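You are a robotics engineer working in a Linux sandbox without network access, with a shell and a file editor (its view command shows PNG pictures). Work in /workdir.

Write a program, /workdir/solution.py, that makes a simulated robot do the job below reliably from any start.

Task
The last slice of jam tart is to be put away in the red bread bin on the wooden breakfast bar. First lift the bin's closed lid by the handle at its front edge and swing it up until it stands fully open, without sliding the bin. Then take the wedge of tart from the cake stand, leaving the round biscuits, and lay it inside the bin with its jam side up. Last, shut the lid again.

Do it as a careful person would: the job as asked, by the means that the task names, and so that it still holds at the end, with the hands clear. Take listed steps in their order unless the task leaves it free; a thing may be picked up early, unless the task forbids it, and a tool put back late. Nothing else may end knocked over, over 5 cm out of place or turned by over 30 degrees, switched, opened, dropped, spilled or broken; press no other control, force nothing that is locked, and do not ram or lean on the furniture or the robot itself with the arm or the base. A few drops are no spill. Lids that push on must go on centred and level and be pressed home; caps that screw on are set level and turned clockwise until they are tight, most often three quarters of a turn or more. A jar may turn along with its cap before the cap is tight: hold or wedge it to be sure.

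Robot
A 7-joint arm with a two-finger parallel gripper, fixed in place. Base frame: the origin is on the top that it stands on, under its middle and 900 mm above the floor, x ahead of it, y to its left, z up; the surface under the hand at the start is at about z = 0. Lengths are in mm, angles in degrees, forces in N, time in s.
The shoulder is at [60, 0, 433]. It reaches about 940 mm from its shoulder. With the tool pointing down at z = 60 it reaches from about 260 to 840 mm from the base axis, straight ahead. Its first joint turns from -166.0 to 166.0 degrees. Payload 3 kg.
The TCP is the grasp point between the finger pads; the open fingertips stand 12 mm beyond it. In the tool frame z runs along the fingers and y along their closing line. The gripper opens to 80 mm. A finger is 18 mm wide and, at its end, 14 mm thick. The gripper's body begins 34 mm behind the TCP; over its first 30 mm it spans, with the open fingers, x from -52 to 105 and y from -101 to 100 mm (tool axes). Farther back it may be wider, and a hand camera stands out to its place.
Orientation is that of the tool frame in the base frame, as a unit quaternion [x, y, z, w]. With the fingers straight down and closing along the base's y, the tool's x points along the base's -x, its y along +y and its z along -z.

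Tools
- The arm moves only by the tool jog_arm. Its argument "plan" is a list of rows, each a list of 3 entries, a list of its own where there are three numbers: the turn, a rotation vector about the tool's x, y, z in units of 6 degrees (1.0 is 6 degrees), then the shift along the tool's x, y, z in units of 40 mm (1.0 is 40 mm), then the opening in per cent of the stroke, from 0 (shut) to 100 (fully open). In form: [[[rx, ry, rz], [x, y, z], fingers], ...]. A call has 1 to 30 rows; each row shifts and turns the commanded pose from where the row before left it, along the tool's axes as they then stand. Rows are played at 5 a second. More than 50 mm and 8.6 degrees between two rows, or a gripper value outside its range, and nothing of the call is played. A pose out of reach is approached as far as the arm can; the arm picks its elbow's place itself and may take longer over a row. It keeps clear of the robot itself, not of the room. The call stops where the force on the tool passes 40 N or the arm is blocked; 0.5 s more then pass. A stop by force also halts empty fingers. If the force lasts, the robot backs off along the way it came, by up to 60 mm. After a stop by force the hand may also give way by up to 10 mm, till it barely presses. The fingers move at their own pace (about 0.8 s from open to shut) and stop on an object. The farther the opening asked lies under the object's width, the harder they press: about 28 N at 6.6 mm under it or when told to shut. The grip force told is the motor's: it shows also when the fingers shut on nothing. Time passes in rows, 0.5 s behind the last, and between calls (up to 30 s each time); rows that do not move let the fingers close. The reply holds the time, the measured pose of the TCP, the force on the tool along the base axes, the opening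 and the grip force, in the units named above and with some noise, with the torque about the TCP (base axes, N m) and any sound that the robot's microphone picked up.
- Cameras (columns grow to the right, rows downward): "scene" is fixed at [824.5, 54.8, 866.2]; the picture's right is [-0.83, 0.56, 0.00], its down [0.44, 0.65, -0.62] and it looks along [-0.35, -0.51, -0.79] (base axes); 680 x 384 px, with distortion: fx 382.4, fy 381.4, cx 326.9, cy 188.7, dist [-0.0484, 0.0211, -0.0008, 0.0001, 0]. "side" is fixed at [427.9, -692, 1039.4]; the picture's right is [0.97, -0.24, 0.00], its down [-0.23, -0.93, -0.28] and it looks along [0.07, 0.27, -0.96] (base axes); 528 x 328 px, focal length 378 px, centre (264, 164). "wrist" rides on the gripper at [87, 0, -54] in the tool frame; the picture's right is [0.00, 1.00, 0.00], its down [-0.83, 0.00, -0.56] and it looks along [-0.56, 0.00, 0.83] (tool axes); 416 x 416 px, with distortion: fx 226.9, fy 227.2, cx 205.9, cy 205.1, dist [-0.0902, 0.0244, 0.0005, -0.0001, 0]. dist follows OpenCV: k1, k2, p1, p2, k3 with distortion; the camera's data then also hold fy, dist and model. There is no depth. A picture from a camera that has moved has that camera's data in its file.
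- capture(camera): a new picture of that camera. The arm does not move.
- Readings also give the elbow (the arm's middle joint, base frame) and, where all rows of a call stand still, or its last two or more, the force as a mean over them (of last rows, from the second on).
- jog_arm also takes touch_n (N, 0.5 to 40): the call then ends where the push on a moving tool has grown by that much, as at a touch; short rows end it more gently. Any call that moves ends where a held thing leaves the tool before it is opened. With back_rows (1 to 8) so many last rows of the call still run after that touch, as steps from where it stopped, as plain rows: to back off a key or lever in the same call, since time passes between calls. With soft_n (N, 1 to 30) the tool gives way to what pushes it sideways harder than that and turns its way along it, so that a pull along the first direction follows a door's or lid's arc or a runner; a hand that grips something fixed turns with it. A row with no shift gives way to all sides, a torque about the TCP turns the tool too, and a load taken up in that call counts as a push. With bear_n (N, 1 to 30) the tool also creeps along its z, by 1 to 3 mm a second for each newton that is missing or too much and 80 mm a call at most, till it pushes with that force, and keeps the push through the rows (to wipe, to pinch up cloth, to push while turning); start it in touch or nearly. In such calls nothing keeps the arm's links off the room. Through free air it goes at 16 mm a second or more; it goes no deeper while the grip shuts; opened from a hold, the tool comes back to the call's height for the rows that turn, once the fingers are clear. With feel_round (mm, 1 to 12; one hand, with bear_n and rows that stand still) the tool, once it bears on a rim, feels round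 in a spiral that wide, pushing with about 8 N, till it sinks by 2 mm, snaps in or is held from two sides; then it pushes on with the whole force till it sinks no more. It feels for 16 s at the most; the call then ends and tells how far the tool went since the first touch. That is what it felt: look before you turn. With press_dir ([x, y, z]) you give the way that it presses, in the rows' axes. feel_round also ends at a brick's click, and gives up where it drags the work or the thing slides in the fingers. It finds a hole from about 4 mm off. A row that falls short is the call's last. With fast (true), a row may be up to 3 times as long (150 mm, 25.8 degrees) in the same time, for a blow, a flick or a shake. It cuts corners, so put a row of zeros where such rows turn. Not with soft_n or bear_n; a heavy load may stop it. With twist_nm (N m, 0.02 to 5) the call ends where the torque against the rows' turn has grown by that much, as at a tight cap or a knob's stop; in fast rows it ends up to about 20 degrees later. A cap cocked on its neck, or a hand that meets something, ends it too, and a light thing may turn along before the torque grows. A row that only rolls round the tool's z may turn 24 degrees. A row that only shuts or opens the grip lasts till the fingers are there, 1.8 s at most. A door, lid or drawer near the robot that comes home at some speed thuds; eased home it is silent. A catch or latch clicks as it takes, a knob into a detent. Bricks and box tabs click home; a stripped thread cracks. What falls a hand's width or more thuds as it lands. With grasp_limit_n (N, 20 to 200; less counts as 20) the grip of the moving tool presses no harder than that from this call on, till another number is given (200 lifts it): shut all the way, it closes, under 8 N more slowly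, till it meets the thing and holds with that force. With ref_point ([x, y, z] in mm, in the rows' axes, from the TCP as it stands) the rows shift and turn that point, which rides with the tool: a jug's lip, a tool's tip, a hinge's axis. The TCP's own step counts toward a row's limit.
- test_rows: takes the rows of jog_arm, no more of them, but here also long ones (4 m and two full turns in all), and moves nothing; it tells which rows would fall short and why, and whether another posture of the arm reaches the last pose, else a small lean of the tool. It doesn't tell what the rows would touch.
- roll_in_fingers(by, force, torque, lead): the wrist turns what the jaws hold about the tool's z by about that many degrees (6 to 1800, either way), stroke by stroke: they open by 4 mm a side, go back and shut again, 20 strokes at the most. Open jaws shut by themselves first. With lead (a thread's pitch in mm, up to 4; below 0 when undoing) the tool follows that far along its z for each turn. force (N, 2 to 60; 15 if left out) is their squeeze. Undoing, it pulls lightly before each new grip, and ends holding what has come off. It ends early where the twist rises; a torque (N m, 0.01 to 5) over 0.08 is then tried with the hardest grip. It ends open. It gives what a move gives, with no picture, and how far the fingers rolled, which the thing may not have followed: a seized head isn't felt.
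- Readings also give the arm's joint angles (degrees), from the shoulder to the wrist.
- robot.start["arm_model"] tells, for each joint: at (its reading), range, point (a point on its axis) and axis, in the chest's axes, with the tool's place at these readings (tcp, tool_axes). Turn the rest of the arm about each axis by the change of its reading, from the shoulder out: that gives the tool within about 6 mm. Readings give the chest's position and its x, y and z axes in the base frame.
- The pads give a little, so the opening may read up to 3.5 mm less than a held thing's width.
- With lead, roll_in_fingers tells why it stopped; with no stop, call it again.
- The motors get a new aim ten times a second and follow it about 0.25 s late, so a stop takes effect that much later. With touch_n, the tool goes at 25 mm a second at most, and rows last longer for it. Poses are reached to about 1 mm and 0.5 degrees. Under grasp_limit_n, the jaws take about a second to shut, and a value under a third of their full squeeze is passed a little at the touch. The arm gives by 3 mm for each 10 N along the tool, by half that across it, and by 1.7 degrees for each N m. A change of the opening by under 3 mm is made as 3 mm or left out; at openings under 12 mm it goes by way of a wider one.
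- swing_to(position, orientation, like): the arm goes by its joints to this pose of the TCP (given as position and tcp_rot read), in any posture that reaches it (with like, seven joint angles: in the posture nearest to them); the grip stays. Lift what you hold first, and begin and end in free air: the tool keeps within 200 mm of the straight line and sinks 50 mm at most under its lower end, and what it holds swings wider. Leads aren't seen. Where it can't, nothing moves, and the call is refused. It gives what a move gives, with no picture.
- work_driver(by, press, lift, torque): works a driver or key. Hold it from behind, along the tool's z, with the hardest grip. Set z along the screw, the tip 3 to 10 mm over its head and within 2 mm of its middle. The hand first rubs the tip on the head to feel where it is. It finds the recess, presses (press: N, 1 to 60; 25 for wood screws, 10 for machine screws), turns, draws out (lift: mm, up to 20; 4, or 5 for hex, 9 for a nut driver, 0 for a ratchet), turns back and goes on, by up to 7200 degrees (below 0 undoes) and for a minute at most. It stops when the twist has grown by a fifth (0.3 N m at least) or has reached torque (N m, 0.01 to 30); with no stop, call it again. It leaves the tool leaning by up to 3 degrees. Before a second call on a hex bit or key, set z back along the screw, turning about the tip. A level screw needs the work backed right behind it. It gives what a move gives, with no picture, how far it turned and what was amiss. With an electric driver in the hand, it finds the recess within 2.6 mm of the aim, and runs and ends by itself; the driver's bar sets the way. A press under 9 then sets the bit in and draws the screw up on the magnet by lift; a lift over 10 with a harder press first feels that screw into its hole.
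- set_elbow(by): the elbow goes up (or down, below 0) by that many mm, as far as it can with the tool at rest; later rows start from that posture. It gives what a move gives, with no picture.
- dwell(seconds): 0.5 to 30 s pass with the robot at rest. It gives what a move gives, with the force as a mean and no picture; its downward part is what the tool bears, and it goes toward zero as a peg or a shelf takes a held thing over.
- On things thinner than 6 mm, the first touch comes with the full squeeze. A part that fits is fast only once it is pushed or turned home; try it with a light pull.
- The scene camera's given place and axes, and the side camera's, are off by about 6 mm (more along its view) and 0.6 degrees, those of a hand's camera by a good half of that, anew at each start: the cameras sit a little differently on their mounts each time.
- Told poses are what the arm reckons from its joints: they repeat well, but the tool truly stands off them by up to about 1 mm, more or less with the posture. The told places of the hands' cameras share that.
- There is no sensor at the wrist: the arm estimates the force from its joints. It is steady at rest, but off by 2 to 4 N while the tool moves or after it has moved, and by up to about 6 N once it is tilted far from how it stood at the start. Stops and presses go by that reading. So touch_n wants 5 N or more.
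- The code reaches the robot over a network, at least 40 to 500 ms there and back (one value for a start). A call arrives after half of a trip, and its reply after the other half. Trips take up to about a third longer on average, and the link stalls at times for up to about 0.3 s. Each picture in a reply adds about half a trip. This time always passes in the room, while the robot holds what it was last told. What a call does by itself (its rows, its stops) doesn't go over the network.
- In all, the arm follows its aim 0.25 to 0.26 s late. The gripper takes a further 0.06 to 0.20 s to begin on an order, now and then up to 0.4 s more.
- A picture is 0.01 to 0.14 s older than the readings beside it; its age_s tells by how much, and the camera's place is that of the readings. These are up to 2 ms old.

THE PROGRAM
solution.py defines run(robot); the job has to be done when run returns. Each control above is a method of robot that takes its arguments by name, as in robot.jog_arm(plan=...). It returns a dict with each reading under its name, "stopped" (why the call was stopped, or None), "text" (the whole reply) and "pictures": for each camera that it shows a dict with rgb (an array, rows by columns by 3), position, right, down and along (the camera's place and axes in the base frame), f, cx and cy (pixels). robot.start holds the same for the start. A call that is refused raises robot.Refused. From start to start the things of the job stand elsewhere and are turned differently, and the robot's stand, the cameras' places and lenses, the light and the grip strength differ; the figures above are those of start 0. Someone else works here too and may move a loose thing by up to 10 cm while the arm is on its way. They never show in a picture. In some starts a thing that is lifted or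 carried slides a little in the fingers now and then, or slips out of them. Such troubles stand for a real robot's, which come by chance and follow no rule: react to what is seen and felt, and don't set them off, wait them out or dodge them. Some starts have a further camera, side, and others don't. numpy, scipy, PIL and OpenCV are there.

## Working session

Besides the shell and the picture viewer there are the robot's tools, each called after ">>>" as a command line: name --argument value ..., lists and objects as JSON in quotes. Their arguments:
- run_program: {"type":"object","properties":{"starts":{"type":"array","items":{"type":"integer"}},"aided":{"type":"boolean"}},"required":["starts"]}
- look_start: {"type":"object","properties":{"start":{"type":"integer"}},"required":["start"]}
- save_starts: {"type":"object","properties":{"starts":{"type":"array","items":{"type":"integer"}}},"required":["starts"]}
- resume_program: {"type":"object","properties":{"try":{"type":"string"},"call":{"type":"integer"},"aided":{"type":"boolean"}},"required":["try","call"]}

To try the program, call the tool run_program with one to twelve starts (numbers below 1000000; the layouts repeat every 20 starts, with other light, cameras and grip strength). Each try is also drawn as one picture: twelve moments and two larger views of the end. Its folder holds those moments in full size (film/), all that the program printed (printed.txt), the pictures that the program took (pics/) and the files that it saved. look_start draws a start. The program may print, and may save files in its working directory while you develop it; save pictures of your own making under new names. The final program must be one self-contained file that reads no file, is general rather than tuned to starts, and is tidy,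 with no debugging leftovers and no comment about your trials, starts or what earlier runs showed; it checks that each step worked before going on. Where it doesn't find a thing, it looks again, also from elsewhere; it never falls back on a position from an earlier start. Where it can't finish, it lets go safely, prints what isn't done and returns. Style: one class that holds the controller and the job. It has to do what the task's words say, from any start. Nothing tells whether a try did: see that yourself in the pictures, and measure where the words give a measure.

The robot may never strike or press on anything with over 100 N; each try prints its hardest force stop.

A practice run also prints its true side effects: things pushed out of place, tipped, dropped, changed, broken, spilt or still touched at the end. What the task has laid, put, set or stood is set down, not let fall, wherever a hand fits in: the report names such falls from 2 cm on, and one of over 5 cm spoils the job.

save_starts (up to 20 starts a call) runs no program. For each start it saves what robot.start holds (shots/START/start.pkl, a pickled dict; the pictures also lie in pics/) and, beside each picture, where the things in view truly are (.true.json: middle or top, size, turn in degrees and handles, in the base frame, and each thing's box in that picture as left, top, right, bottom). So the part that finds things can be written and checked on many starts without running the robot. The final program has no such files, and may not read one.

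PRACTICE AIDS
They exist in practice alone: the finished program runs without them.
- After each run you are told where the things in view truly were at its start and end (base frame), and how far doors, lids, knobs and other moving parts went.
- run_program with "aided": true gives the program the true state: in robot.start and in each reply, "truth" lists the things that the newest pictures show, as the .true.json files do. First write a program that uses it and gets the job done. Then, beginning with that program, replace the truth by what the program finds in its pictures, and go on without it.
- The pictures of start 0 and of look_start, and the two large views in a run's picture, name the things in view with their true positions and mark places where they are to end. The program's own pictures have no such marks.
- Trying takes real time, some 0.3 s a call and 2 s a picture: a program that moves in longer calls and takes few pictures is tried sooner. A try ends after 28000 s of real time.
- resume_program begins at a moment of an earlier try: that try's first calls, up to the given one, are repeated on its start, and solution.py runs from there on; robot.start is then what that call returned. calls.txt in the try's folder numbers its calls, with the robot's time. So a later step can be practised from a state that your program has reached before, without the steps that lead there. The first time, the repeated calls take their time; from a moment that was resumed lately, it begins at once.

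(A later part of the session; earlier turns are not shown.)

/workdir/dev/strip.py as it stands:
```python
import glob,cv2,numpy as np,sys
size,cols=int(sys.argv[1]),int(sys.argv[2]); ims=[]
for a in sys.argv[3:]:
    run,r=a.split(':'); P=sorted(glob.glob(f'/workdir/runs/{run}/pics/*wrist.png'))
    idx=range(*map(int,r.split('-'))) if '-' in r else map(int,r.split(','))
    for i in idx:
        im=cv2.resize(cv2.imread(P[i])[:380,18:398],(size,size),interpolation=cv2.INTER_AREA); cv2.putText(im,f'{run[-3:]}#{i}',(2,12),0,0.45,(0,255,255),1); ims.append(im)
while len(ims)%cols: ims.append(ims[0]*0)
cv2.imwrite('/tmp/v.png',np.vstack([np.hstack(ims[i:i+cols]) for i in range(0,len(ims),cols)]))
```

View /tmp/v1.png

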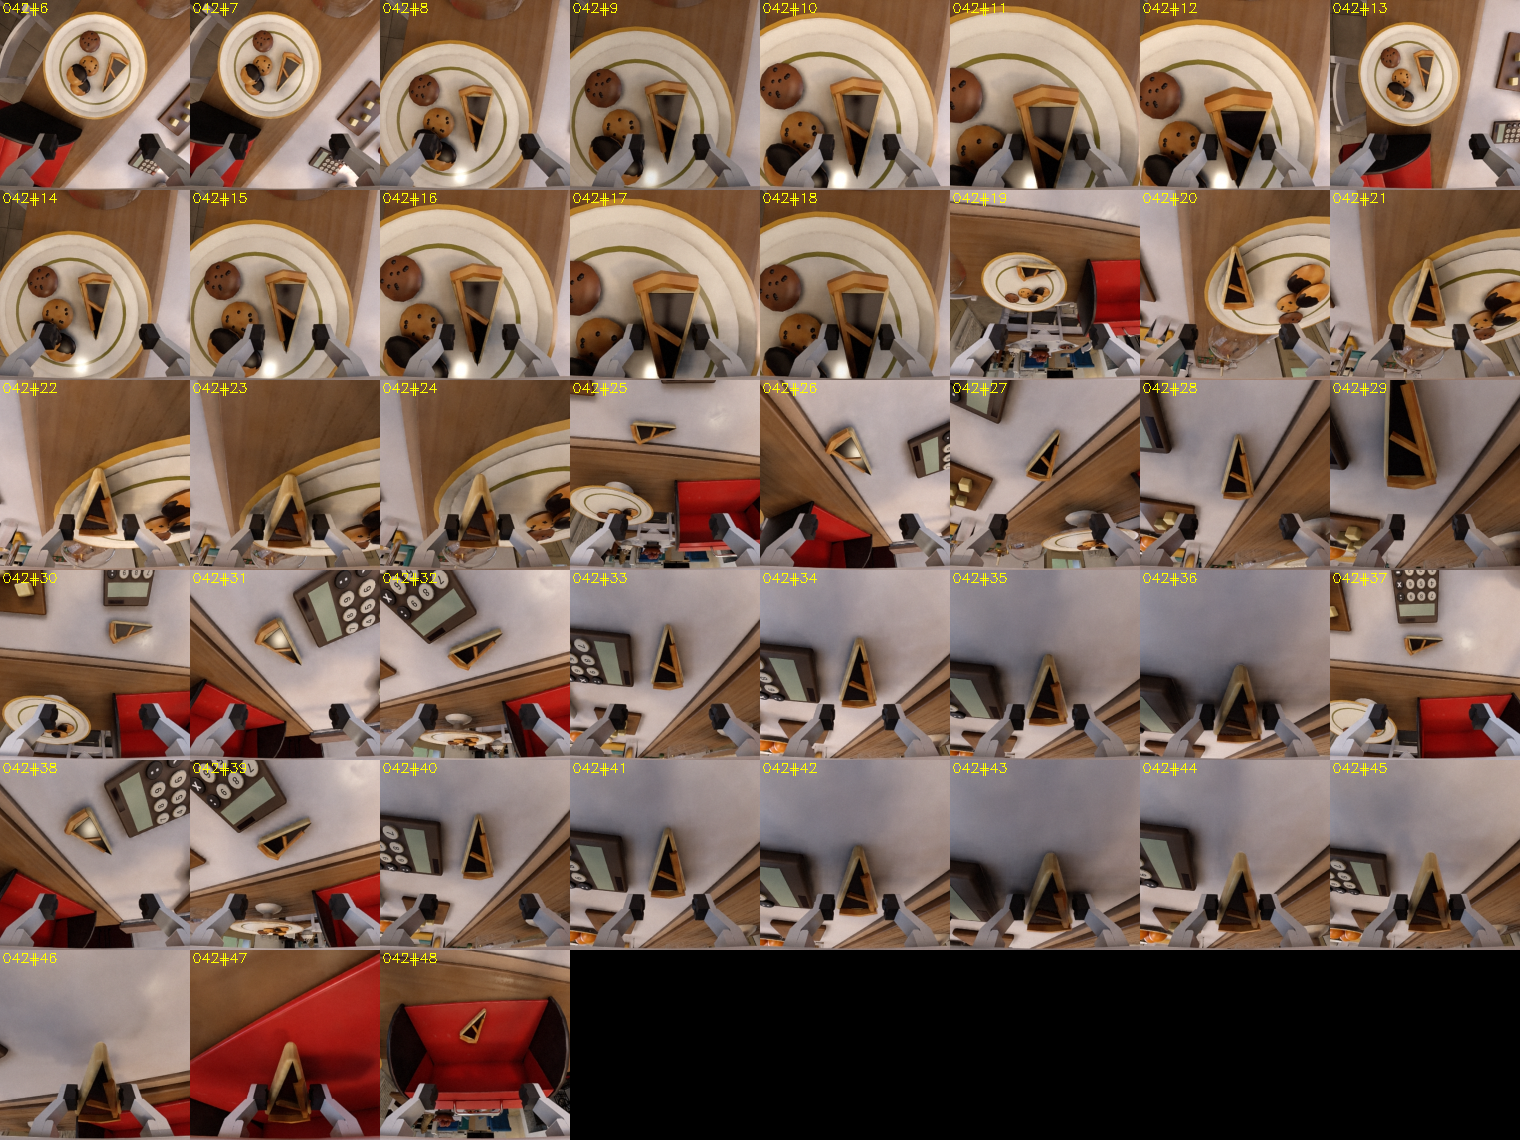

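View /tmp/v.png

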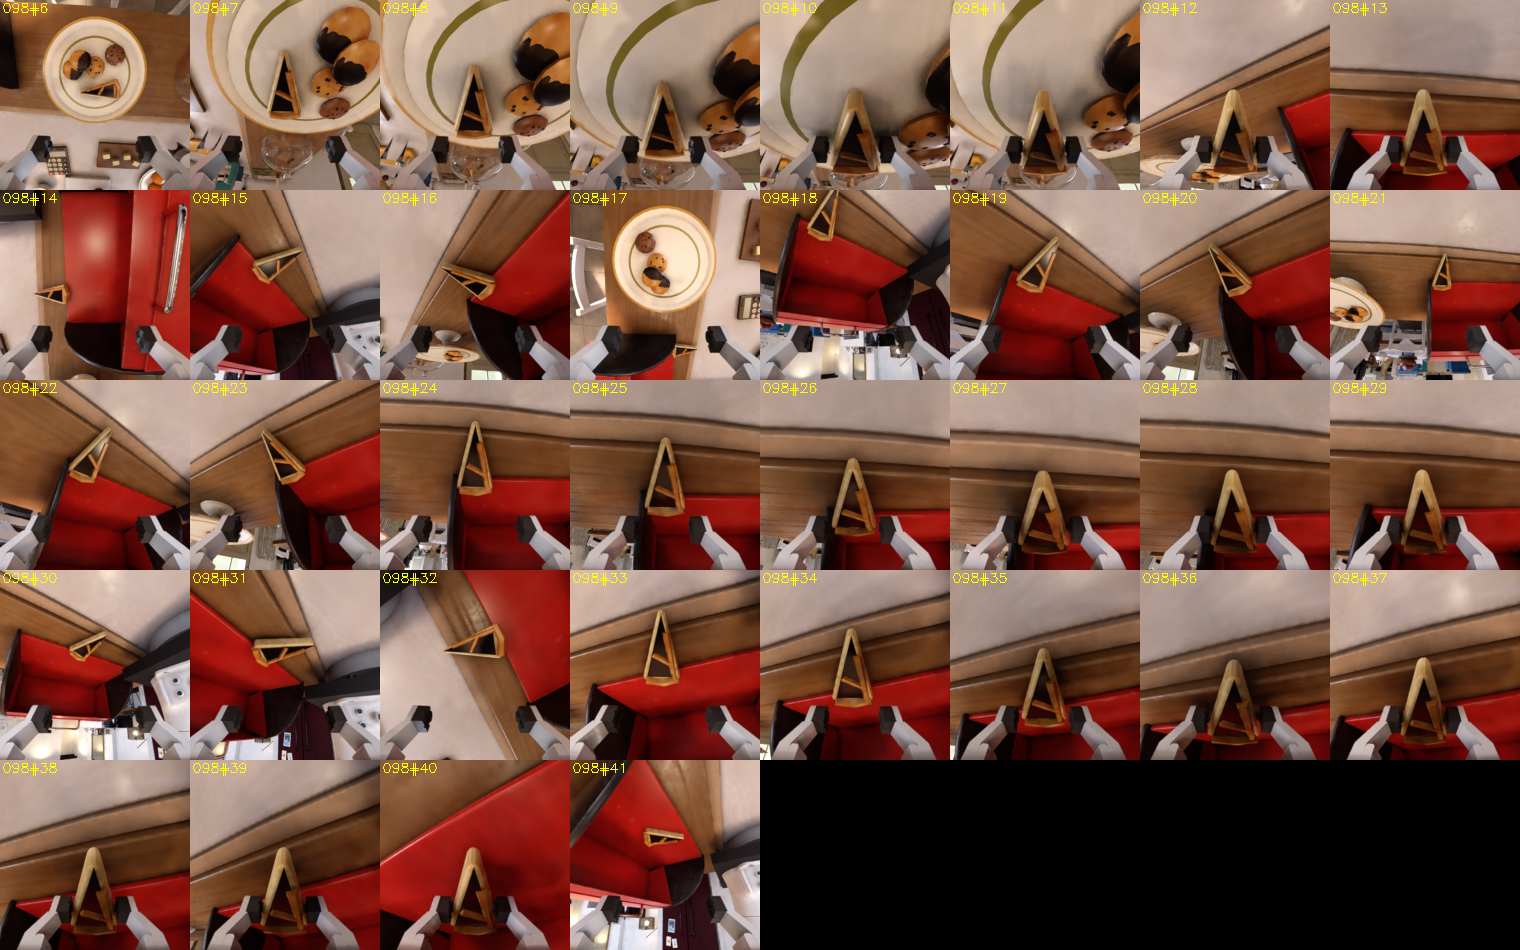

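>>> run_program --starts '[270,271,272,273,274,275,276,277,278,279]'

```text
start 270: the program ran to its end; ended at 141 s after 84 calls; force stops 0; side effects: none; picture: runs/072_start270/film.png
truly, at the start (base frame, mm): bread bin lid middle [313.0, 712.0, 136.0], turned to -0.0 degrees (shut 0.0, open 78.0); jam tart slice middle [632.0, 380.0, 109.0], turned -31.0 degrees; bread bin middle [359.0, 761.0, 113.0], turned -43.0 degrees; grater presser middle [407.0, -89.0, 196.0], turned to -0.0 degrees (shut 0.0, open 120.0); grater crank middle [400.0, -74.0, 121.0], turned to -0.0 degrees (shut 0.0, open 360.0); calculator divide key middle [417.0, 142.0, 16.0], slid to -0.0 (shut 0.0, open 3.0); calculator times key middle [402.0, 122.0, 16.0], slid to -0.0 (shut 0.0, open 3.0); calculator key 9 middle [397.0, 155.0, 16.0], slid to -0.0 (shut 0.0, open 3.0); calculator key 6 middle [383.0, 135.0, 16.0], slid to -0.0 (shut 0.0, open 3.0); calculator minus key middle [388.0, 102.0, 16.0], slid to -0.0 (shut 0.0, open 3.0); calculator key 8 middle [377.0, 169.0, 16.0], slid to -0.0 (shut 0.0, open 3.0); calculator key 3 middle [369.0, 115.0, 16.0], slid to -0.0 (shut 0.0, open 3.0); calculator key 5 middle [363.0, 149.0, 16.0], slid to -0.0 (shut 0.0, open 3.0); calculator plus key middle [374.0, 82.0, 16.0], slid to -0.0 (shut 0.0, open 3.0); hard cheese piece middle [577.0, 55.0, 25.0], turned -31.0 degrees; calculator key 2 middle [349.0, 129.0, 16.0], slid to -0.0 (shut 0.0, open 3.0)
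truly, at the end (base frame, mm): bread bin lid middle [313.0, 712.0, 136.0], turned to -0.0 degrees (shut 0.0, open 78.0); jam tart slice middle [321.0, 717.0, 39.0], turned 79.0 degrees; bread bin middle [359.0, 761.0, 113.0], turned -43.0 degrees
truly, parts that move: bread bin lid turns from 0 (shut) to 78 (open) degrees: -0 at the start, -0 to 78 on the way, -0 at the end; grater presser turns from 0 (shut) to 120 (open) degrees: -0 at the start, -0 to -0 on the way, -0 at the end; grater crank turns from 0 (shut) to 360 (open) degrees: -0 at the start, -0 to -0 on the way, -0 at the end; calculator divide key slides from 0 (shut) to 3 (open) mm: -0 at the start, -0 to -0 on the way, -0 at the end; calculator times key slides from 0 (shut) to 3 (open) mm: -0 at the start, -0 to -0 on the way, -0 at the end; calculator key 9 slides from 0 (shut) to 3 (open) mm: -0 at the start, -0 to -0 on the way, -0 at the end; calculator key 6 slides from 0 (shut) to 3 (open) mm: -0 at the start, -0 to -0 on the way, -0 at the end; calculator minus key slides from 0 (shut) to 3 (open) mm: -0 at the start, -0 to -0 on the way, -0 at the end
Done: the tart lies in the bin and the lid is shut.

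start 271: the program ran to its end; ended at 577 s after 331 calls; force stops 3, the hardest at 40 N; side effects: tart slice was dropped, not set down; picture: runs/072_start271/film.png
truly, at the start (base frame, mm): bread bin lid middle [347.0, -133.0, 136.0], turned to -0.0 degrees (shut 0.0, open 78.0); jam tart slice middle [291.0, -569.0, 109.0], turned -74.0 degrees; bread bin middle [414.0, -134.0, 113.0], turned -91.0 degrees
truly, at the end (base frame, mm): bread bin lid middle [538.0, -136.0, 160.0], turned to 78.0 degrees (shut 0.0, open 78.0); jam tart slice middle [100.0, -254.0, 13.0], turned 30.0 degrees; bread bin middle [413.0, -134.0, 113.0], turned -91.0 degrees; calculator key 7 middle [-44.0, -520.0, 16.0], slid to -0.0 (shut 0.0, open 3.0); dipped biscuit middle [338.0, -487.0, 106.0], turned -106.0 degrees; calculator key 8 middle [-39.0, -544.0, 16.0], slid to -0.0 (shut 0.0, open 3.0); calculator key 4 middle [-68.0, -525.0, 16.0], slid to -0.0 (shut 0.0, open 3.0); walnut middle [-177.0, -313.0, 21.0], turned 9.0 degrees; calculator key 5 middle [-63.0, -549.0, 16.0], slid to -0.0 (shut 0.0, open 3.0); calculator key 9 middle [-34.0, -567.0, 16.0], slid to -0.0 (shut 0.0, open 3.0); calculator key 1 middle [-92.0, -530.0, 16.0], slid to -0.0 (shut 0.0, open 3.0); calculator middle [-51.0, -558.0, 7.0], turned -78.0 degrees; dipped biscuit middle [364.0, -505.0, 117.0], turned -105.0 degrees; calculator key 6 middle [-58.0, -572.0, 16.0], slid to -0.0 (shut 0.0, open 3.0); calculator key 2 middle [-87.0, -554.0, 16.0], slid to -0.0 (shut 0.0, open 3.0); calculator divide key middle [-29.0, -591.0, 16.0], slid to -0.0 (shut 0.0, open 3.0)
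truly, parts that move: bread bin lid turns from 0 (shut) to 78 (open) degrees: -0 at the start, -0 to 78 on the way, 78 at the end; calculator key 7 slides from 0 (shut) to 3 (open) mm: -0 at the start, -0 to -0 on the way, -0 at the end; calculator key 8 slides from 0 (shut) to 3 (open) mm: -0 at the start, -0 to -0 on the way, -0 at the end; calculator key 4 slides from 0 (shut) to 3 (open) mm: -0 at the start, -0 to -0 on the way, -0 at the end; calculator key 5 slides from 0 (shut) to 3 (open) mm: -0 at the start, -0 to -0 on the way, -0 at the end; calculator key 9 slides from 0 (shut) to 3 (open) mm: -0 at the start, -0 to -0 on the way, -0 at the end; calculator divide key slides from 0 (shut) to 3 (open) mm: -0 at the start, -0 to -0 on the way, -0 at the end; calculator times key slides from 0 (shut) to 3 (open) mm: -0 at the start, -0 to -0 on the way, -0 at the end
Not done: lay the tart in the bin, shut the lid (the tart could not be laid in with its jam side up).

start 272: the program ran to its end; ended at 149 s after 94 calls; force stops 0; side effects: none; picture: runs/072_start272/film.png
truly, at the start (base frame, mm): bread bin lid middle [722.0, -427.0, 136.0], turned to -0.0 degrees (shut 0.0, open 78.0); jam tart slice middle [366.0, -719.0, 109.0], turned -126.0 degrees; bread bin middle [767.0, -476.0, 113.0], turned -138.0 degrees; calculator key 7 middle [280.0, -280.0, 16.0], slid to -0.0 (shut 0.0, open 3.0); calculator key 8 middle [264.0, -298.0, 16.0], slid to -0.0 (shut 0.0, open 3.0); calculator key 9 middle [249.0, -317.0, 16.0], slid to -0.0 (shut 0.0, open 3.0); calculator key 4 middle [261.0, -264.0, 16.0], slid to -0.0 (shut 0.0, open 3.0); calculator divide key middle [234.0, -335.0, 16.0], slid to -0.0 (shut 0.0, open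 3.0); calculator key 5 middle [245.0, -283.0, 16.0], slid to -0.0 (shut 0.0, open 3.0); calculator key 6 middle [230.0, -301.0, 16.0], slid to -0.0 (shut 0.0, open 3.0); calculator middle [246.0, -299.0, 7.0], turned -130.0 degrees; calculator times key middle [215.0, -320.0, 16.0], slid to -0.0 (shut 0.0, open 3.0); calculator key 1 middle [242.0, -249.0, 16.0], slid to -0.0 (shut 0.0, open 3.0); calculator key 2 middle [227.0, -267.0, 16.0], slid to -0.0 (shut 0.0, open 3.0); calculator key 3 middle [211.0, -286.0, 16.0], slid to -0.0 (shut 0.0, open 3.0); calculator minus key middle [196.0, -304.0, 16.0], slid to -0.0 (shut 0.0, open 3.0)
truly, at the end (base frame, mm): bread bin lid middle [722.0, -427.0, 136.0], turned to -0.0 degrees (shut 0.0, open 78.0); jam tart slice middle [732.0, -433.0, 39.0], turned -16.0 degrees; bread bin middle [767.0, -476.0, 113.0], turned -138.0 degrees
truly, parts that move: bread bin lid turns from 0 (shut) to 78 (open) degrees: -0 at the start, -0 to 78 on the way, -0 at the end; calculator key 7 slides from 0 (shut) to 3 (open) mm: -0 at the start, -0 to -0 on the way, -0 at the end; calculator key 8 slides from 0 (shut) to 3 (open) mm: -0 at the start, -0 to -0 on the way, -0 at the end; calculator key 9 slides from 0 (shut) to 3 (open) mm: -0 at the start, -0 to -0 on the way, -0 at the end; calculator key 4 slides from 0 (shut) to 3 (open) mm: -0 at the start, -0 to -0 on the way, -0 at the end; calculator divide key slides from 0 (shut) to 3 (open) mm: -0 at the start, -0 to -0 on the way, -0 at the end; calculator key 5 slides from 0 (shut) to 3 (open) mm: -0 at the start, -0 to -0 on the way, -0 at the end; calculator key 6 slides from 0 (shut) to 3 (open) mm: -0 at the start, -0 to -0 on the way, -0 at the end
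Done: the tart lies in the bin and the lid is shut.

start 273: the program ran to its end; ended at 127 s after 87 calls; force stops 0; side effects: none; picture: runs/072_start273/film.png
truly, at the start (base frame, mm): bread bin lid middle [279.0, -294.0, 136.0], turned to -0.0 degrees (shut 0.0, open 78.0); jam tart slice middle [226.0, -711.0, 109.0], turned -78.0 degrees; bread bin middle [345.0, -300.0, 113.0], turned -95.0 degrees; dipped biscuit middle [279.0, -632.0, 106.0], turned -110.0 degrees; dipped biscuit middle [303.0, -653.0, 117.0], turned -110.0 degrees; chocolate chip biscuit middle [291.0, -691.0, 106.0], turned -110.0 degrees
truly, at the end (base frame, mm): bread bin lid middle [279.0, -294.0, 136.0], turned to -0.0 degrees (shut 0.0, open 78.0); jam tart slice middle [286.0, -296.0, 39.0], turned 26.0 degrees; bread bin middle [345.0, -300.0, 113.0], turned -95.0 degrees
truly, parts that move: bread bin lid turns from 0 (shut) to 78 (open) degrees: -0 at the start, -0 to 78 on the way, -0 at the end; calculator divide key slides from 0 (shut) to 3 (open) mm: -0 at the start, -0 to -0 on the way, -0 at the end; calculator key 9 slides from 0 (shut) to 3 (open) mm: -0 at the start, -0 to -0 on the way, -0 at the end; grater crank turns from 0 (shut) to 360 (open) degrees: -0 at the start, -0 to -0 on the way, -0 at the end
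Done: the tart lies in the bin and the lid is shut.

start 274: the program ran to its end; ended at 240 s after 171 calls; force stops 0; side effects: none; picture: runs/072_start274/film.png
truly, at the start (base frame, mm): bread bin lid middle [481.0, 529.0, 136.0], turned to -0.0 degrees (shut 0.0, open 78.0); jam tart slice middle [768.0, 245.0, 109.0], turned -30.0 degrees; bread bin middle [531.0, 572.0, 113.0], turned -49.0 degrees; calculator key 7 middle [351.0, 173.0, 16.0], slid to -0.0 (shut 0.0, open 3.0); calculator key 8 middle [371.0, 160.0, 16.0], slid to -0.0 (shut 0.0, open 3.0); calculator key 4 middle [338.0, 153.0, 16.0], slid to -0.0 (shut 0.0, open 3.0); calculator key 9 middle [391.0, 146.0, 16.0], slid to -0.0 (shut 0.0, open 3.0); calculator key 5 middle [358.0, 139.0, 16.0], slid to -0.0 (shut 0.0, open 3.0); calculator key 1 middle [324.0, 133.0, 16.0], slid to -0.0 (shut 0.0, open 3.0); calculator divide key middle [411.0, 133.0, 16.0], slid to -0.0 (shut 0.0, open 3.0); calculator key 6 middle [378.0, 126.0, 16.0], slid to -0.0 (shut 0.0, open 3.0); calculator middle [373.0, 141.0, 7.0], turned -34.0 degrees; calculator key 2 middle [344.0, 119.0, 16.0], slid to -0.0 (shut 0.0, open 3.0); calculator times key middle [397.0, 113.0, 16.0], slid to -0.0 (shut 0.0, open 3.0); calculator key 3 middle [364.0, 106.0, 16.0], slid to -0.0 (shut 0.0, open 3.0); calculator clear key middle [310.0, 112.0, 16.0], slid to -0.0 (shut 0.0, open 3.0)
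truly, at the end (base frame, mm): bread bin lid middle [481.0, 529.0, 136.0], turned to -0.0 degrees (shut 0.0, open 78.0); jam tart slice middle [502.0, 544.0, 39.0], turned 43.0 degrees; bread bin middle [531.0, 572.0, 113.0], turned -49.0 degrees
truly, parts that move: bread bin lid turns from 0 (shut) to 78 (open) degrees: -0 at the start, -0 to 78 on the way, -0 at the end; calculator key 7 slides from 0 (shut) to 3 (open) mm: -0 at the start, -0 to -0 on the way, -0 at the end; calculator key 8 slides from 0 (shut) to 3 (open) mm: -0 at the start, -0 to -0 on the way, -0 at the end; calculator key 4 slides from 0 (shut) to 3 (open) mm: -0 at the start, -0 to -0 on the way, -0 at the end; calculator key 9 slides from 0 (shut) to 3 (open) mm: -0 at the start, -0 to -0 on the way, -0 at the end; calculator key 5 slides from 0 (shut) to 3 (open) mm: -0 at the start, -0 to -0 on the way, -0 at the end; calculator key 1 slides from 0 (shut) to 3 (open) mm: -0 at the start, -0 to -0 on the way, -0 at the end; calculator divide key slides from 0 (shut) to 3 (open) mm: -0 at the start, -0 to -0 on the way, -0 at the end
Done: the tart lies in the bin and the lid is shut.

start 275: the program ran to its end; ended at 273 s after 189 calls; force stops 0; side effects: none; picture: runs/072_start275/film.png
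truly, at the start (base frame, mm): bread bin lid middle [385.0, 621.0, 136.0], turned to -0.0 degrees (shut 0.0, open 78.0); jam tart slice middle [681.0, 292.0, 109.0], turned -36.0 degrees; bread bin middle [433.0, 667.0, 113.0], turned -46.0 degrees; calculator key 7 middle [365.0, 146.0, 16.0], slid to -0.0 (shut 0.0, open 3.0); calculator key 8 middle [384.0, 131.0, 16.0], slid to -0.0 (shut 0.0, open 3.0); calculator key 4 middle [350.0, 128.0, 16.0], slid to -0.0 (shut 0.0, open 3.0); calculator key 9 middle [402.0, 116.0, 16.0], slid to -0.0 (shut 0.0, open 3.0); calculator key 5 middle [368.0, 112.0, 16.0], slid to -0.0 (shut 0.0, open 3.0); dipped biscuit middle [667.0, 386.0, 106.0], turned -68.0 degrees; calculator key 1 middle [334.0, 109.0, 16.0], slid to -0.0 (shut 0.0, open 3.0); calculator key 6 middle [387.0, 97.0, 16.0], slid to -0.0 (shut 0.0, open 3.0); calculator divide key middle [421.0, 100.0, 16.0], slid to -0.0 (shut 0.0, open 3.0); calculator middle [384.0, 113.0, 7.0], turned -40.0 degrees; calculator key 2 middle [352.0, 93.0, 16.0], slid to -0.0 (shut 0.0, open 3.0); calculator clear key middle [318.0, 90.0, 16.0], slid to -0.0 (shut 0.0, open 3.0); calculator times key middle [405.0, 81.0, 16.0], slid to -0.0 (shut 0.0, open 3.0)
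truly, at the end (base frame, mm): bread bin lid middle [385.0, 621.0, 136.0], turned to -0.0 degrees (shut 0.0, open 78.0); jam tart slice middle [404.0, 639.0, 39.0], turned 46.0 degrees; bread bin middle [433.0, 667.0, 113.0], turned -46.0 degrees
truly, parts that move: bread bin lid turns from 0 (shut) to 78 (open) degrees: -0 at the start, -0 to 78 on the way, -0 at the end; calculator key 7 slides from 0 (shut) to 3 (open) mm: -0 at the start, -0 to -0 on the way, -0 at the end; calculator key 8 slides from 0 (shut) to 3 (open) mm: -0 at the start, -0 to -0 on the way, -0 at the end; calculator key 4 slides from 0 (shut) to 3 (open) mm: -0 at the start, -0 to -0 on the way, -0 at the end; calculator key 9 slides from 0 (shut) to 3 (open) mm: -0 at the start, -0 to -0 on the way, -0 at the end; calculator key 5 slides from 0 (shut) to 3 (open) mm: -0 at the start, -0 to -0 on the way, -0 at the end; calculator key 1 slides from 0 (shut) to 3 (open) mm: -0 at the start, -0 to -0 on the way, -0 at the end; calculator key 6 slides from 0 (shut) to 3 (open) mm: -0 at the start, -0 to -0 on the way, -0 at the end
Done: the tart lies in the bin and the lid is shut.

start 276: the program ran to its end; ended at 155 s after 104 calls; force stops 0; side effects: none; picture: runs/072_start276/film.png
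truly, at the start (base frame, mm): bread bin lid middle [313.0, -350.0, 136.0], turned to -0.0 degrees (shut 0.0, open 78.0); jam tart slice middle [250.0, -760.0, 109.0], turned -80.0 degrees; bread bin middle [379.0, -355.0, 113.0], turned -94.0 degrees; dipped biscuit middle [305.0, -682.0, 106.0], turned -112.0 degrees; dipped biscuit middle [329.0, -704.0, 117.0], turned -111.0 degrees
truly, at the end (base frame, mm): bread bin lid middle [312.0, -350.0, 136.0], turned to -0.0 degrees (shut 0.0, open 78.0); jam tart slice middle [335.0, -356.0, 39.0], turned -2.0 degrees; bread bin middle [379.0, -355.0, 113.0], turned -94.0 degrees
truly, parts that move: bread bin lid turns from 0 (shut) to 78 (open) degrees: -0 at the start, -0 to 78 on the way, -0 at the end; grater presser turns from 0 (shut) to 120 (open) degrees: -0 at the start, -0 to -0 on the way, -0 at the end; grater crank turns from 0 (shut) to 360 (open) degrees: -0 at the start, -0 to -0 on the way, -0 at the end
Done: the tart lies in the bin and the lid is shut.

start 277: the program ran to its end; ended at 362 s after 242 calls; force stops 0; side effects: none; picture: runs/072_start277/film.png
truly, at the start (base frame, mm): bread bin lid middle [424.0, 647.0, 136.0], turned to -0.0 degrees (shut 0.0, open 78.0); jam tart slice middle [754.0, 325.0, 109.0], turned -29.0 degrees; bread bin middle [468.0, 697.0, 113.0], turned -41.0 degrees; grater presser middle [391.0, -73.0, 196.0], turned to -0.0 degrees (shut 0.0, open 120.0); grater crank middle [383.0, -58.0, 121.0], turned to -0.0 degrees (shut 0.0, open 360.0); hard cheese piece middle [555.0, 76.0, 25.0], turned -29.0 degrees; hard cheese piece middle [568.0, 25.0, 25.0], turned -29.0 degrees; calculator divide key middle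 [392.0, 158.0, 16.0], slid to -0.0 (shut 0.0, open 3.0); calculator times key middle [379.0, 137.0, 16.0], slid to -0.0 (shut 0.0, open 3.0); calculator minus key middle [365.0, 117.0, 16.0], slid to -0.0 (shut 0.0, open 3.0); calculator key 9 middle [372.0, 171.0, 16.0], slid to -0.0 (shut 0.0, open 3.0); calculator key 6 middle [359.0, 150.0, 16.0], slid to -0.0 (shut 0.0, open 3.0); calculator plus key middle [352.0, 96.0, 16.0], slid to -0.0 (shut 0.0, open 3.0); calculator key 3 middle [345.0, 130.0, 16.0], slid to -0.0 (shut 0.0, open 3.0); hard cheese piece middle [620.0, 20.0, 25.0], turned -31.0 degrees; calculator key 8 middle [352.0, 184.0, 16.0], slid to -0.0 (shut 0.0, open 3.0)
truly, at the end (base frame, mm): bread bin lid middle [424.0, 647.0, 136.0], turned to -0.0 degrees (shut 0.0, open 78.0); jam tart slice middle [442.0, 665.0, 39.0], turned 51.0 degrees; bread bin middle [468.0, 697.0, 113.0], turned -41.0 degrees
truly, parts that move: bread bin lid turns from 0 (shut) to 78 (open) degrees: -0 at the start, -0 to 78 on the way, -0 at the end; grater presser turns from 0 (shut) to 120 (open) degrees: -0 at the start, -0 to -0 on the way, -0 at the end; grater crank turns from 0 (shut) to 360 (open) degrees: -0 at the start, -0 to -0 on the way, -0 at the end; calculator divide key slides from 0 (shut) to 3 (open) mm: -0 at the start, -0 to -0 on the way, -0 at the end; calculator times key slides from 0 (shut) to 3 (open) mm: -0 at the start, -0 to -0 on the way, -0 at the end; calculator minus key slides from 0 (shut) to 3 (open) mm: -0 at the start, -0 to -0 on the way, -0 at the end; calculator key 9 slides from 0 (shut) to 3 (open) mm: -0 at the start, -0 to -0 on the way, -0 at the end; calculator key 6 slides from 0 (shut) to 3 (open) mm: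 -0 at the start, -0 to -0 on the way, -0 at the end
Done: the tart lies in the bin and the lid is shut.

start 278: the program ran to its end; ended at 345 s after 247 calls; force stops 0; side effects: none; picture: runs/072_start278/film.png
truly, at the start (base frame, mm): bread bin lid middle [241.0, -231.0, 136.0], turned to -0.0 degrees (shut 0.0, open 78.0); jam tart slice middle [180.0, -712.0, 109.0], turned -82.0 degrees; bread bin middle [307.0, -232.0, 113.0], turned -90.0 degrees; dipped biscuit middle [238.0, -637.0, 106.0], turned -114.0 degrees; dipped biscuit middle [260.0, -659.0, 117.0], turned -113.0 degrees
truly, at the end (base frame, mm): bread bin lid middle [241.0, -231.0, 136.0], turned to -0.0 degrees (shut 0.0, open 78.0); jam tart slice middle [246.0, -232.0, 39.0], turned 33.0 degrees; bread bin middle [307.0, -231.0, 113.0], turned -90.0 degrees
truly, parts that move: bread bin lid turns from 0 (shut) to 78 (open) degrees: -0 at the start, -0 to 78 on the way, -0 at the end; calculator key 7 slides from 0 (shut) to 3 (open) mm: -0 at the start, -0 to -0 on the way, -0 at the end; calculator key 8 slides from 0 (shut) to 3 (open) mm: -0 at the start, -0 to -0 on the way, -0 at the end; calculator key 4 slides from 0 (shut) to 3 (open) mm: -0 at the start, -0 to -0 on the way, -0 at the end; calculator key 9 slides from 0 (shut) to 3 (open) mm: -0 at the start, -0 to -0 on the way, -0 at the end; calculator key 5 slides from 0 (shut) to 3 (open) mm: -0 at the start, -0 to -0 on the way, -0 at the end; calculator key 1 slides from 0 (shut) to 3 (open) mm: -0 at the start, -0 to -0 on the way, -0 at the end; calculator divide key slides from 0 (shut) to 3 (open) mm: -0 at the start, -0 to -0 on the way, -0 at the end
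Done: the tart lies in the bin and the lid is shut.

start 279: the program ran to its end; ended at 128 s after 86 calls; force stops 0; side effects: none; picture: runs/072_start279/film.png
truly, at the start (base frame, mm): bread bin lid middle [277.0, -325.0, 136.0], turned to -0.0 degrees (shut 0.0, open 78.0); jam tart slice middle [259.0, -713.0, 109.0], turned -74.0 degrees; bread bin top [352.0, -319.0, 30.0], turned -86.0 degrees; bread bin middle [343.0, -320.0, 113.0], turned -86.0 degrees; dipped biscuit middle [305.0, -630.0, 106.0], turned -106.0 degrees; dipped biscuit middle [331.0, -648.0, 117.0], turned -105.0 degrees; chocolate chip biscuit middle [322.0, -688.0, 106.0], turned -105.0 degrees; cake stand middle [302.0, -691.0, 63.0], turned -86.0 degrees
truly, at the end (base frame, mm): bread bin lid middle [277.0, -325.0, 136.0], turned to -0.0 degrees (shut 0.0, open 78.0); jam tart slice middle [283.0, -324.0, 39.0], turned 36.0 degrees; bread bin top [352.0, -319.0, 30.0], turned -86.0 degrees; bread bin middle [343.0, -320.0, 113.0], turned -86.0 degrees
truly, parts that move: bread bin lid turns from 0 (shut) to 78 (open) degrees: -0 at the start, -0 to 78 on the way, -0 at the end; calculator key 7 slides from 0 (shut) to 3 (open) mm: -0 at the start, -0 to -0 on the way, -0 at the end; calculator key 8 slides from 0 (shut) to 3 (open) mm: -0 at the start, -0 to -0 on the way, -0 at the end; calculator key 4 slides from 0 (shut) to 3 (open) mm: -0 at the start, -0 to -0 on the way, -0 at the end; calculator key 9 slides from 0 (shut) to 3 (open) mm: -0 at the start, -0 to -0 on the way, -0 at the end; calculator key 5 slides from 0 (shut) to 3 (open) mm: -0 at the start, -0 to -0 on the way, -0 at the end; calculator key 1 slides from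 0 (shut) to 3 (open) mm: -0 at the start, -0 to -0 on the way, -0 at the end; calculator divide key slides from 0 (shut) to 3 (open) mm: -0 at the start, -0 to -0 on the way, -0 at the end
Done: the tart lies in the bin and the lid is shut.
```

```bash
cd /workdir; n=$(ls runs/072_start271/pics/*wrist.png | wc -l); echo $n; python3 dev/strip.py 160 10 072_start271:6-$n; grep -v "dwell\|capture" runs/072_start271/calls.txt | cut -c1-150 | grep -i "stop" | head -20; head -5 runs/072_start271/calls.txt | cut -c1-200
```

```text
55
1 0.1 s capture
2 0.4 s capture
3 0.7 s capture
4 4.3 s swing_to
5 4.5 s capture
```

View /tmp/v.png

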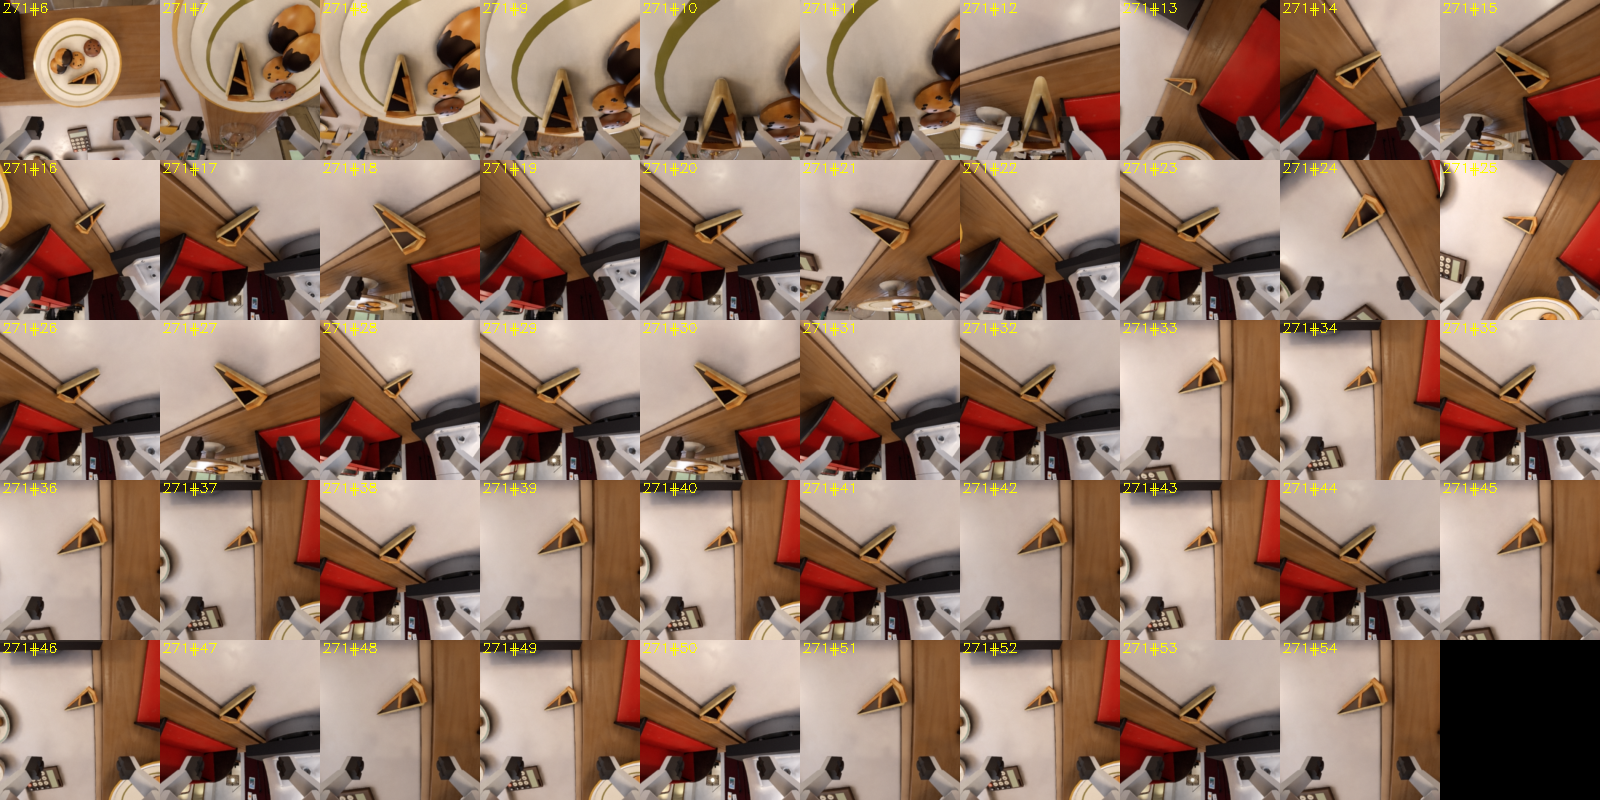

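View /workdir/runs/072_start271/film.png

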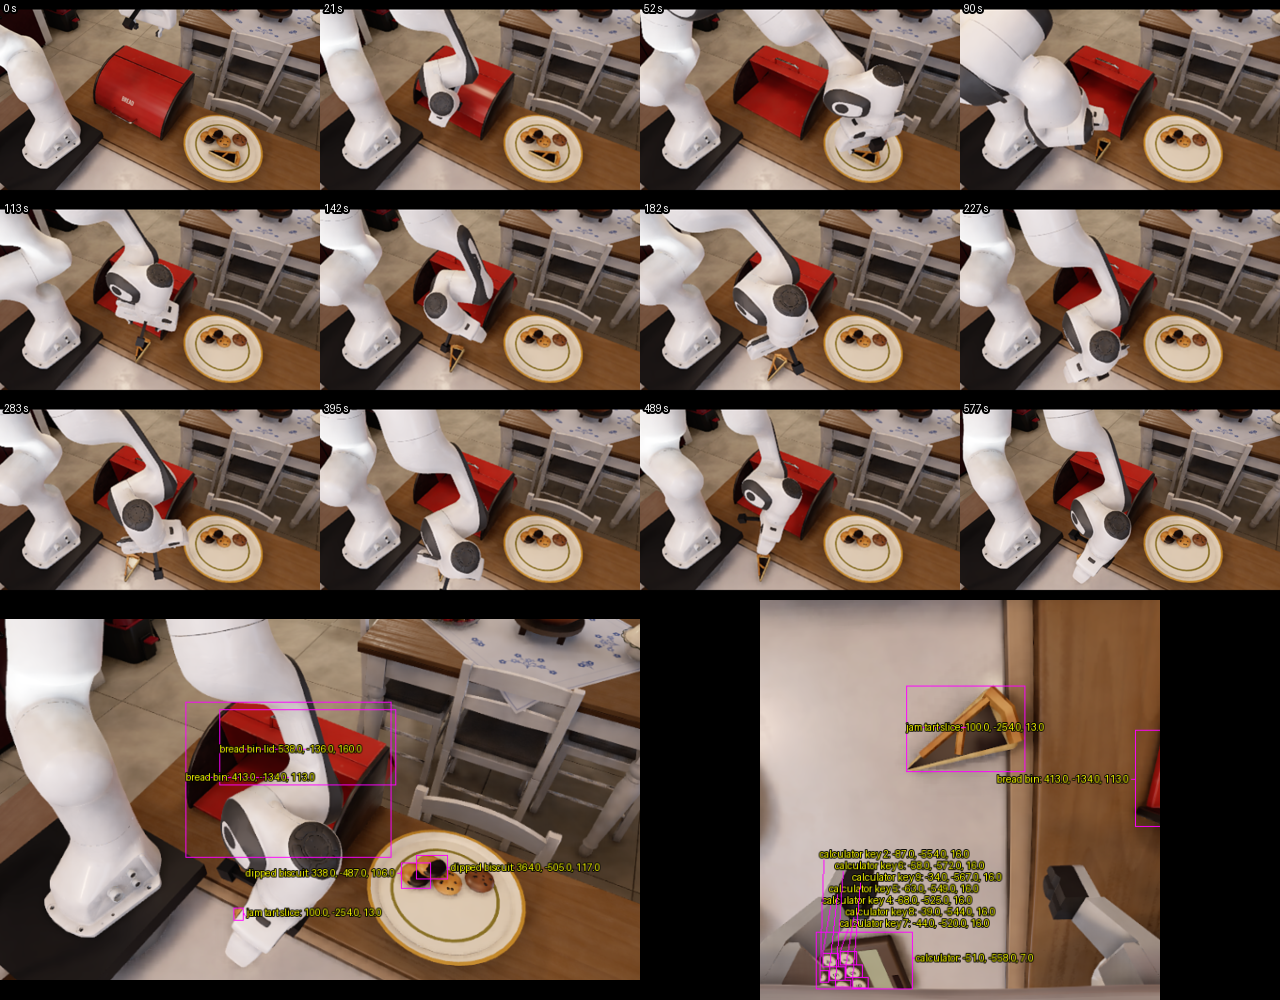

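```bash
cd /workdir; cat src/a2_see.py | grep -n "^def \|^    \"\"\"" | head -70; awk '{print $1,$2,$4}' runs/072_start271/calls.txt | sed -n 52,110p | tr '\n' ';'; ls runs/072_start271/pics | sed -n 30,44p; cat $(ls runs/072_start271/pics/*wrist.json | sed -n 14p)
```

```text
5:def view_of(picture):
6:    """A picture without its distortion, with the camera's lens and given pose."""
18:def pixels(view, points):
19:    """Where points in the camera's axes show."""
23:def rays(view, spots):
27:def sample(image, spots):
28:    """The image's values at the spots; 0 outside it."""
32:def nudge(six):
33:    """A pose from a shift and a rotation vector in degrees."""
37:def along_edges(edges, spacing):
38:    """Points along straight edges, short of their ends, and the edges' directions there."""
47:def across(view, seen, points, directions):
48:    """Where edge points of a thing at the pose `seen` show, and the unit steps to the edges' left."""
54:def find_edges(image, spots, normals, reach):
55:    """Looks along each normal for the image's steepest rise. Returns how far off and how steep it is."""
68:def fit_edges(views, channel, edges, seen, spread, reaches):
69:    """Fits a thing's edges to the views. `seen(values, view)` is its pose in the camera's axes, and
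102:def solid(points, shade):
103:    """A convex solid that shows with `shade` (1 or 0) in the channel that its thing is fitted in."""
112:def prism(profile, axis, low, high, shade):
116:def cast(model, eye, ways):
117:    """How many times its way each ray goes till it meets the model, and the shade there (0 if it misses)."""
128:def shades(model, view, seen, spots):
132:def outline(model, spacing, view, seen):
133:    """Points on the model's edges where its shade changes in the view, with the higher shade to their left."""
147:def fit_model(views, channel, models, spacing, guess, spread, reaches):
148:    """The pose near the guess at which the model for each view fits best, and the share of its edges found."""
156:def ground_plan(view, channel, centre, half, cell):
157:    """A channel redrawn from above on the level of `centre`: the map (NaN where unseen) and its cells' places."""
164:def on_level(view, spot, z):
165:    """The place at height z that shows at a spot."""
172:def pad_edges(gap):
173:    """Points and directions on the borders of both dark pads, in the tool frame."""
178:def mask_hand(view, seen, gap):
179:    """Marks what the hand, at the pose `seen` in the camera's axes, hides in the view."""
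189:def arc(radius, first, last, count):
194:def bin_model(lid):
195:    """The bin's red sheets and black side walls. The shiny handle only hides what is behind it."""
209:def upright(frame, z):
213:def red_patches(view):
214:    """The red patches of about the bin's size within the arm's reach, each as a mask and a place."""
226:def spot_bin(view, lid):
227:    """Looks anywhere in a view for the bin, with its front to the robot. Returns (share of edges found, pose)."""
242:def lid_angle(view, frame, expected):
243:    """The lid's angle, from where its handle and lettering break the red; None if they don't show."""
265:def spot_stand(view, centre, half):
266:    """Looks around `centre` for the white plate with a green and a gold ring.
283:def tart_models():
284:    """The slice by whether its jam is up: its base, jam, lattice and crust, or else its base and crust."""
311:def tart_plan():
312:    """A grid on the tart's top, and which of its points lie on pastry, on jam and just outside the slice."""
324:def tart_guesses(view, z):
325:    """The likeliest ways for a tart to lie at about height z in the view, each as (jam up, pose)."""
341:def fit_tart(views, jam_up, guess, spread):
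342:    """The tart's pose near a guess, and the share of its edges that were found."""
348:def edgewise_guesses(view):
349:    """How a tart may stand on an edge in the view: the best match for each of a few lumps of its colour."""
372:def spot_edgewise(views):
373:    """The pose of a tart that stands on an edge, if two of the views agree on one; else None."""
382:def has_tart_colours(view, jam_up, frame):
383:    """Whether the view shows a tart's colours at that pose: jam within pastry, or plain pastry that stands out."""
397:def tart_matches(view, jam_up, frames):
398:    """How well the view agrees (up to 1) with a tart at each of these poses, which lie close together."""
52 76.2 dwell;53 78.1 jog_arm;54 78.2 capture;55 84.1 jog_arm;56 84.3 capture;57 88.4 jog_arm;58 89.5 dwell;59 90.7 dwell;60 91.8 dwell;61 93.0 dwell;62 94.1 dwell;63 95.3 dwell;64 96.4 dwell;65 97.6 dwell;66 98.6 jog_arm;67 99.9 jog_arm;68 101.2 jog_arm;69 103.5 swing_to;70 105.5 swing_to;71 107.5 swing_to;72 107.7 capture;73 111.5 swing_to;74 113.4 swing_to;75 115.3 swing_to;76 115.5 capture;77 117.6 swing_to;78 119.4 swing_to;79 121.1 swing_to;80 121.3 capture;81 126.3 swing_to;82 126.4 test_rows;83 127.9 jog_arm;84 133.9 jog_arm;85 137.4 jog_arm;86 138.7 jog_arm;87 140.1 jog_arm;88 141.8 swing_to;89 143.7 swing_to;90 145.6 swing_to;91 145.8 capture;92 149.5 swing_to;93 149.7 capture;94 151.8 swing_to;95 153.4 swing_to;96 155.1 swing_to;97 155.3 capture;98 160.5 swing_to;99 160.7 test_rows;100 162.3 jog_arm;101 168.4 jog_arm;102 171.8 jog_arm;103 173.1 jog_arm;104 174.5 jog_arm;105 176.5 swing_to;106 178.3 swing_to;107 180.0 swing_to;108 181.8 swing_to;109 181.9 capture;110 185.5 swing_to;047_wrist.png
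065_wrist.json
065_wrist.png
068_wrist.json
068_wrist.png
088_wrist.json
088_wrist.png
093_wrist.json
093_wrist.png
098_wrist.json
098_wrist.png
112_wrist.json
112_wrist.png
115_wrist.json
115_wrist.png
{"position": [211.7, -184.5, 339.6], "right": [0.8655, 0.501, -0.0009], "down": [0.4853, -0.8381, 0.2489], "along": [0.124, -0.2159, -0.9685], "f": 226.9, "cx": 205.9, "cy": 205.1, "fy": 227.2, "dist": [-0.0902, 0.0244, 0.0005, -0.0001, 0], "model": "radial", "age_s": 0.025}
```

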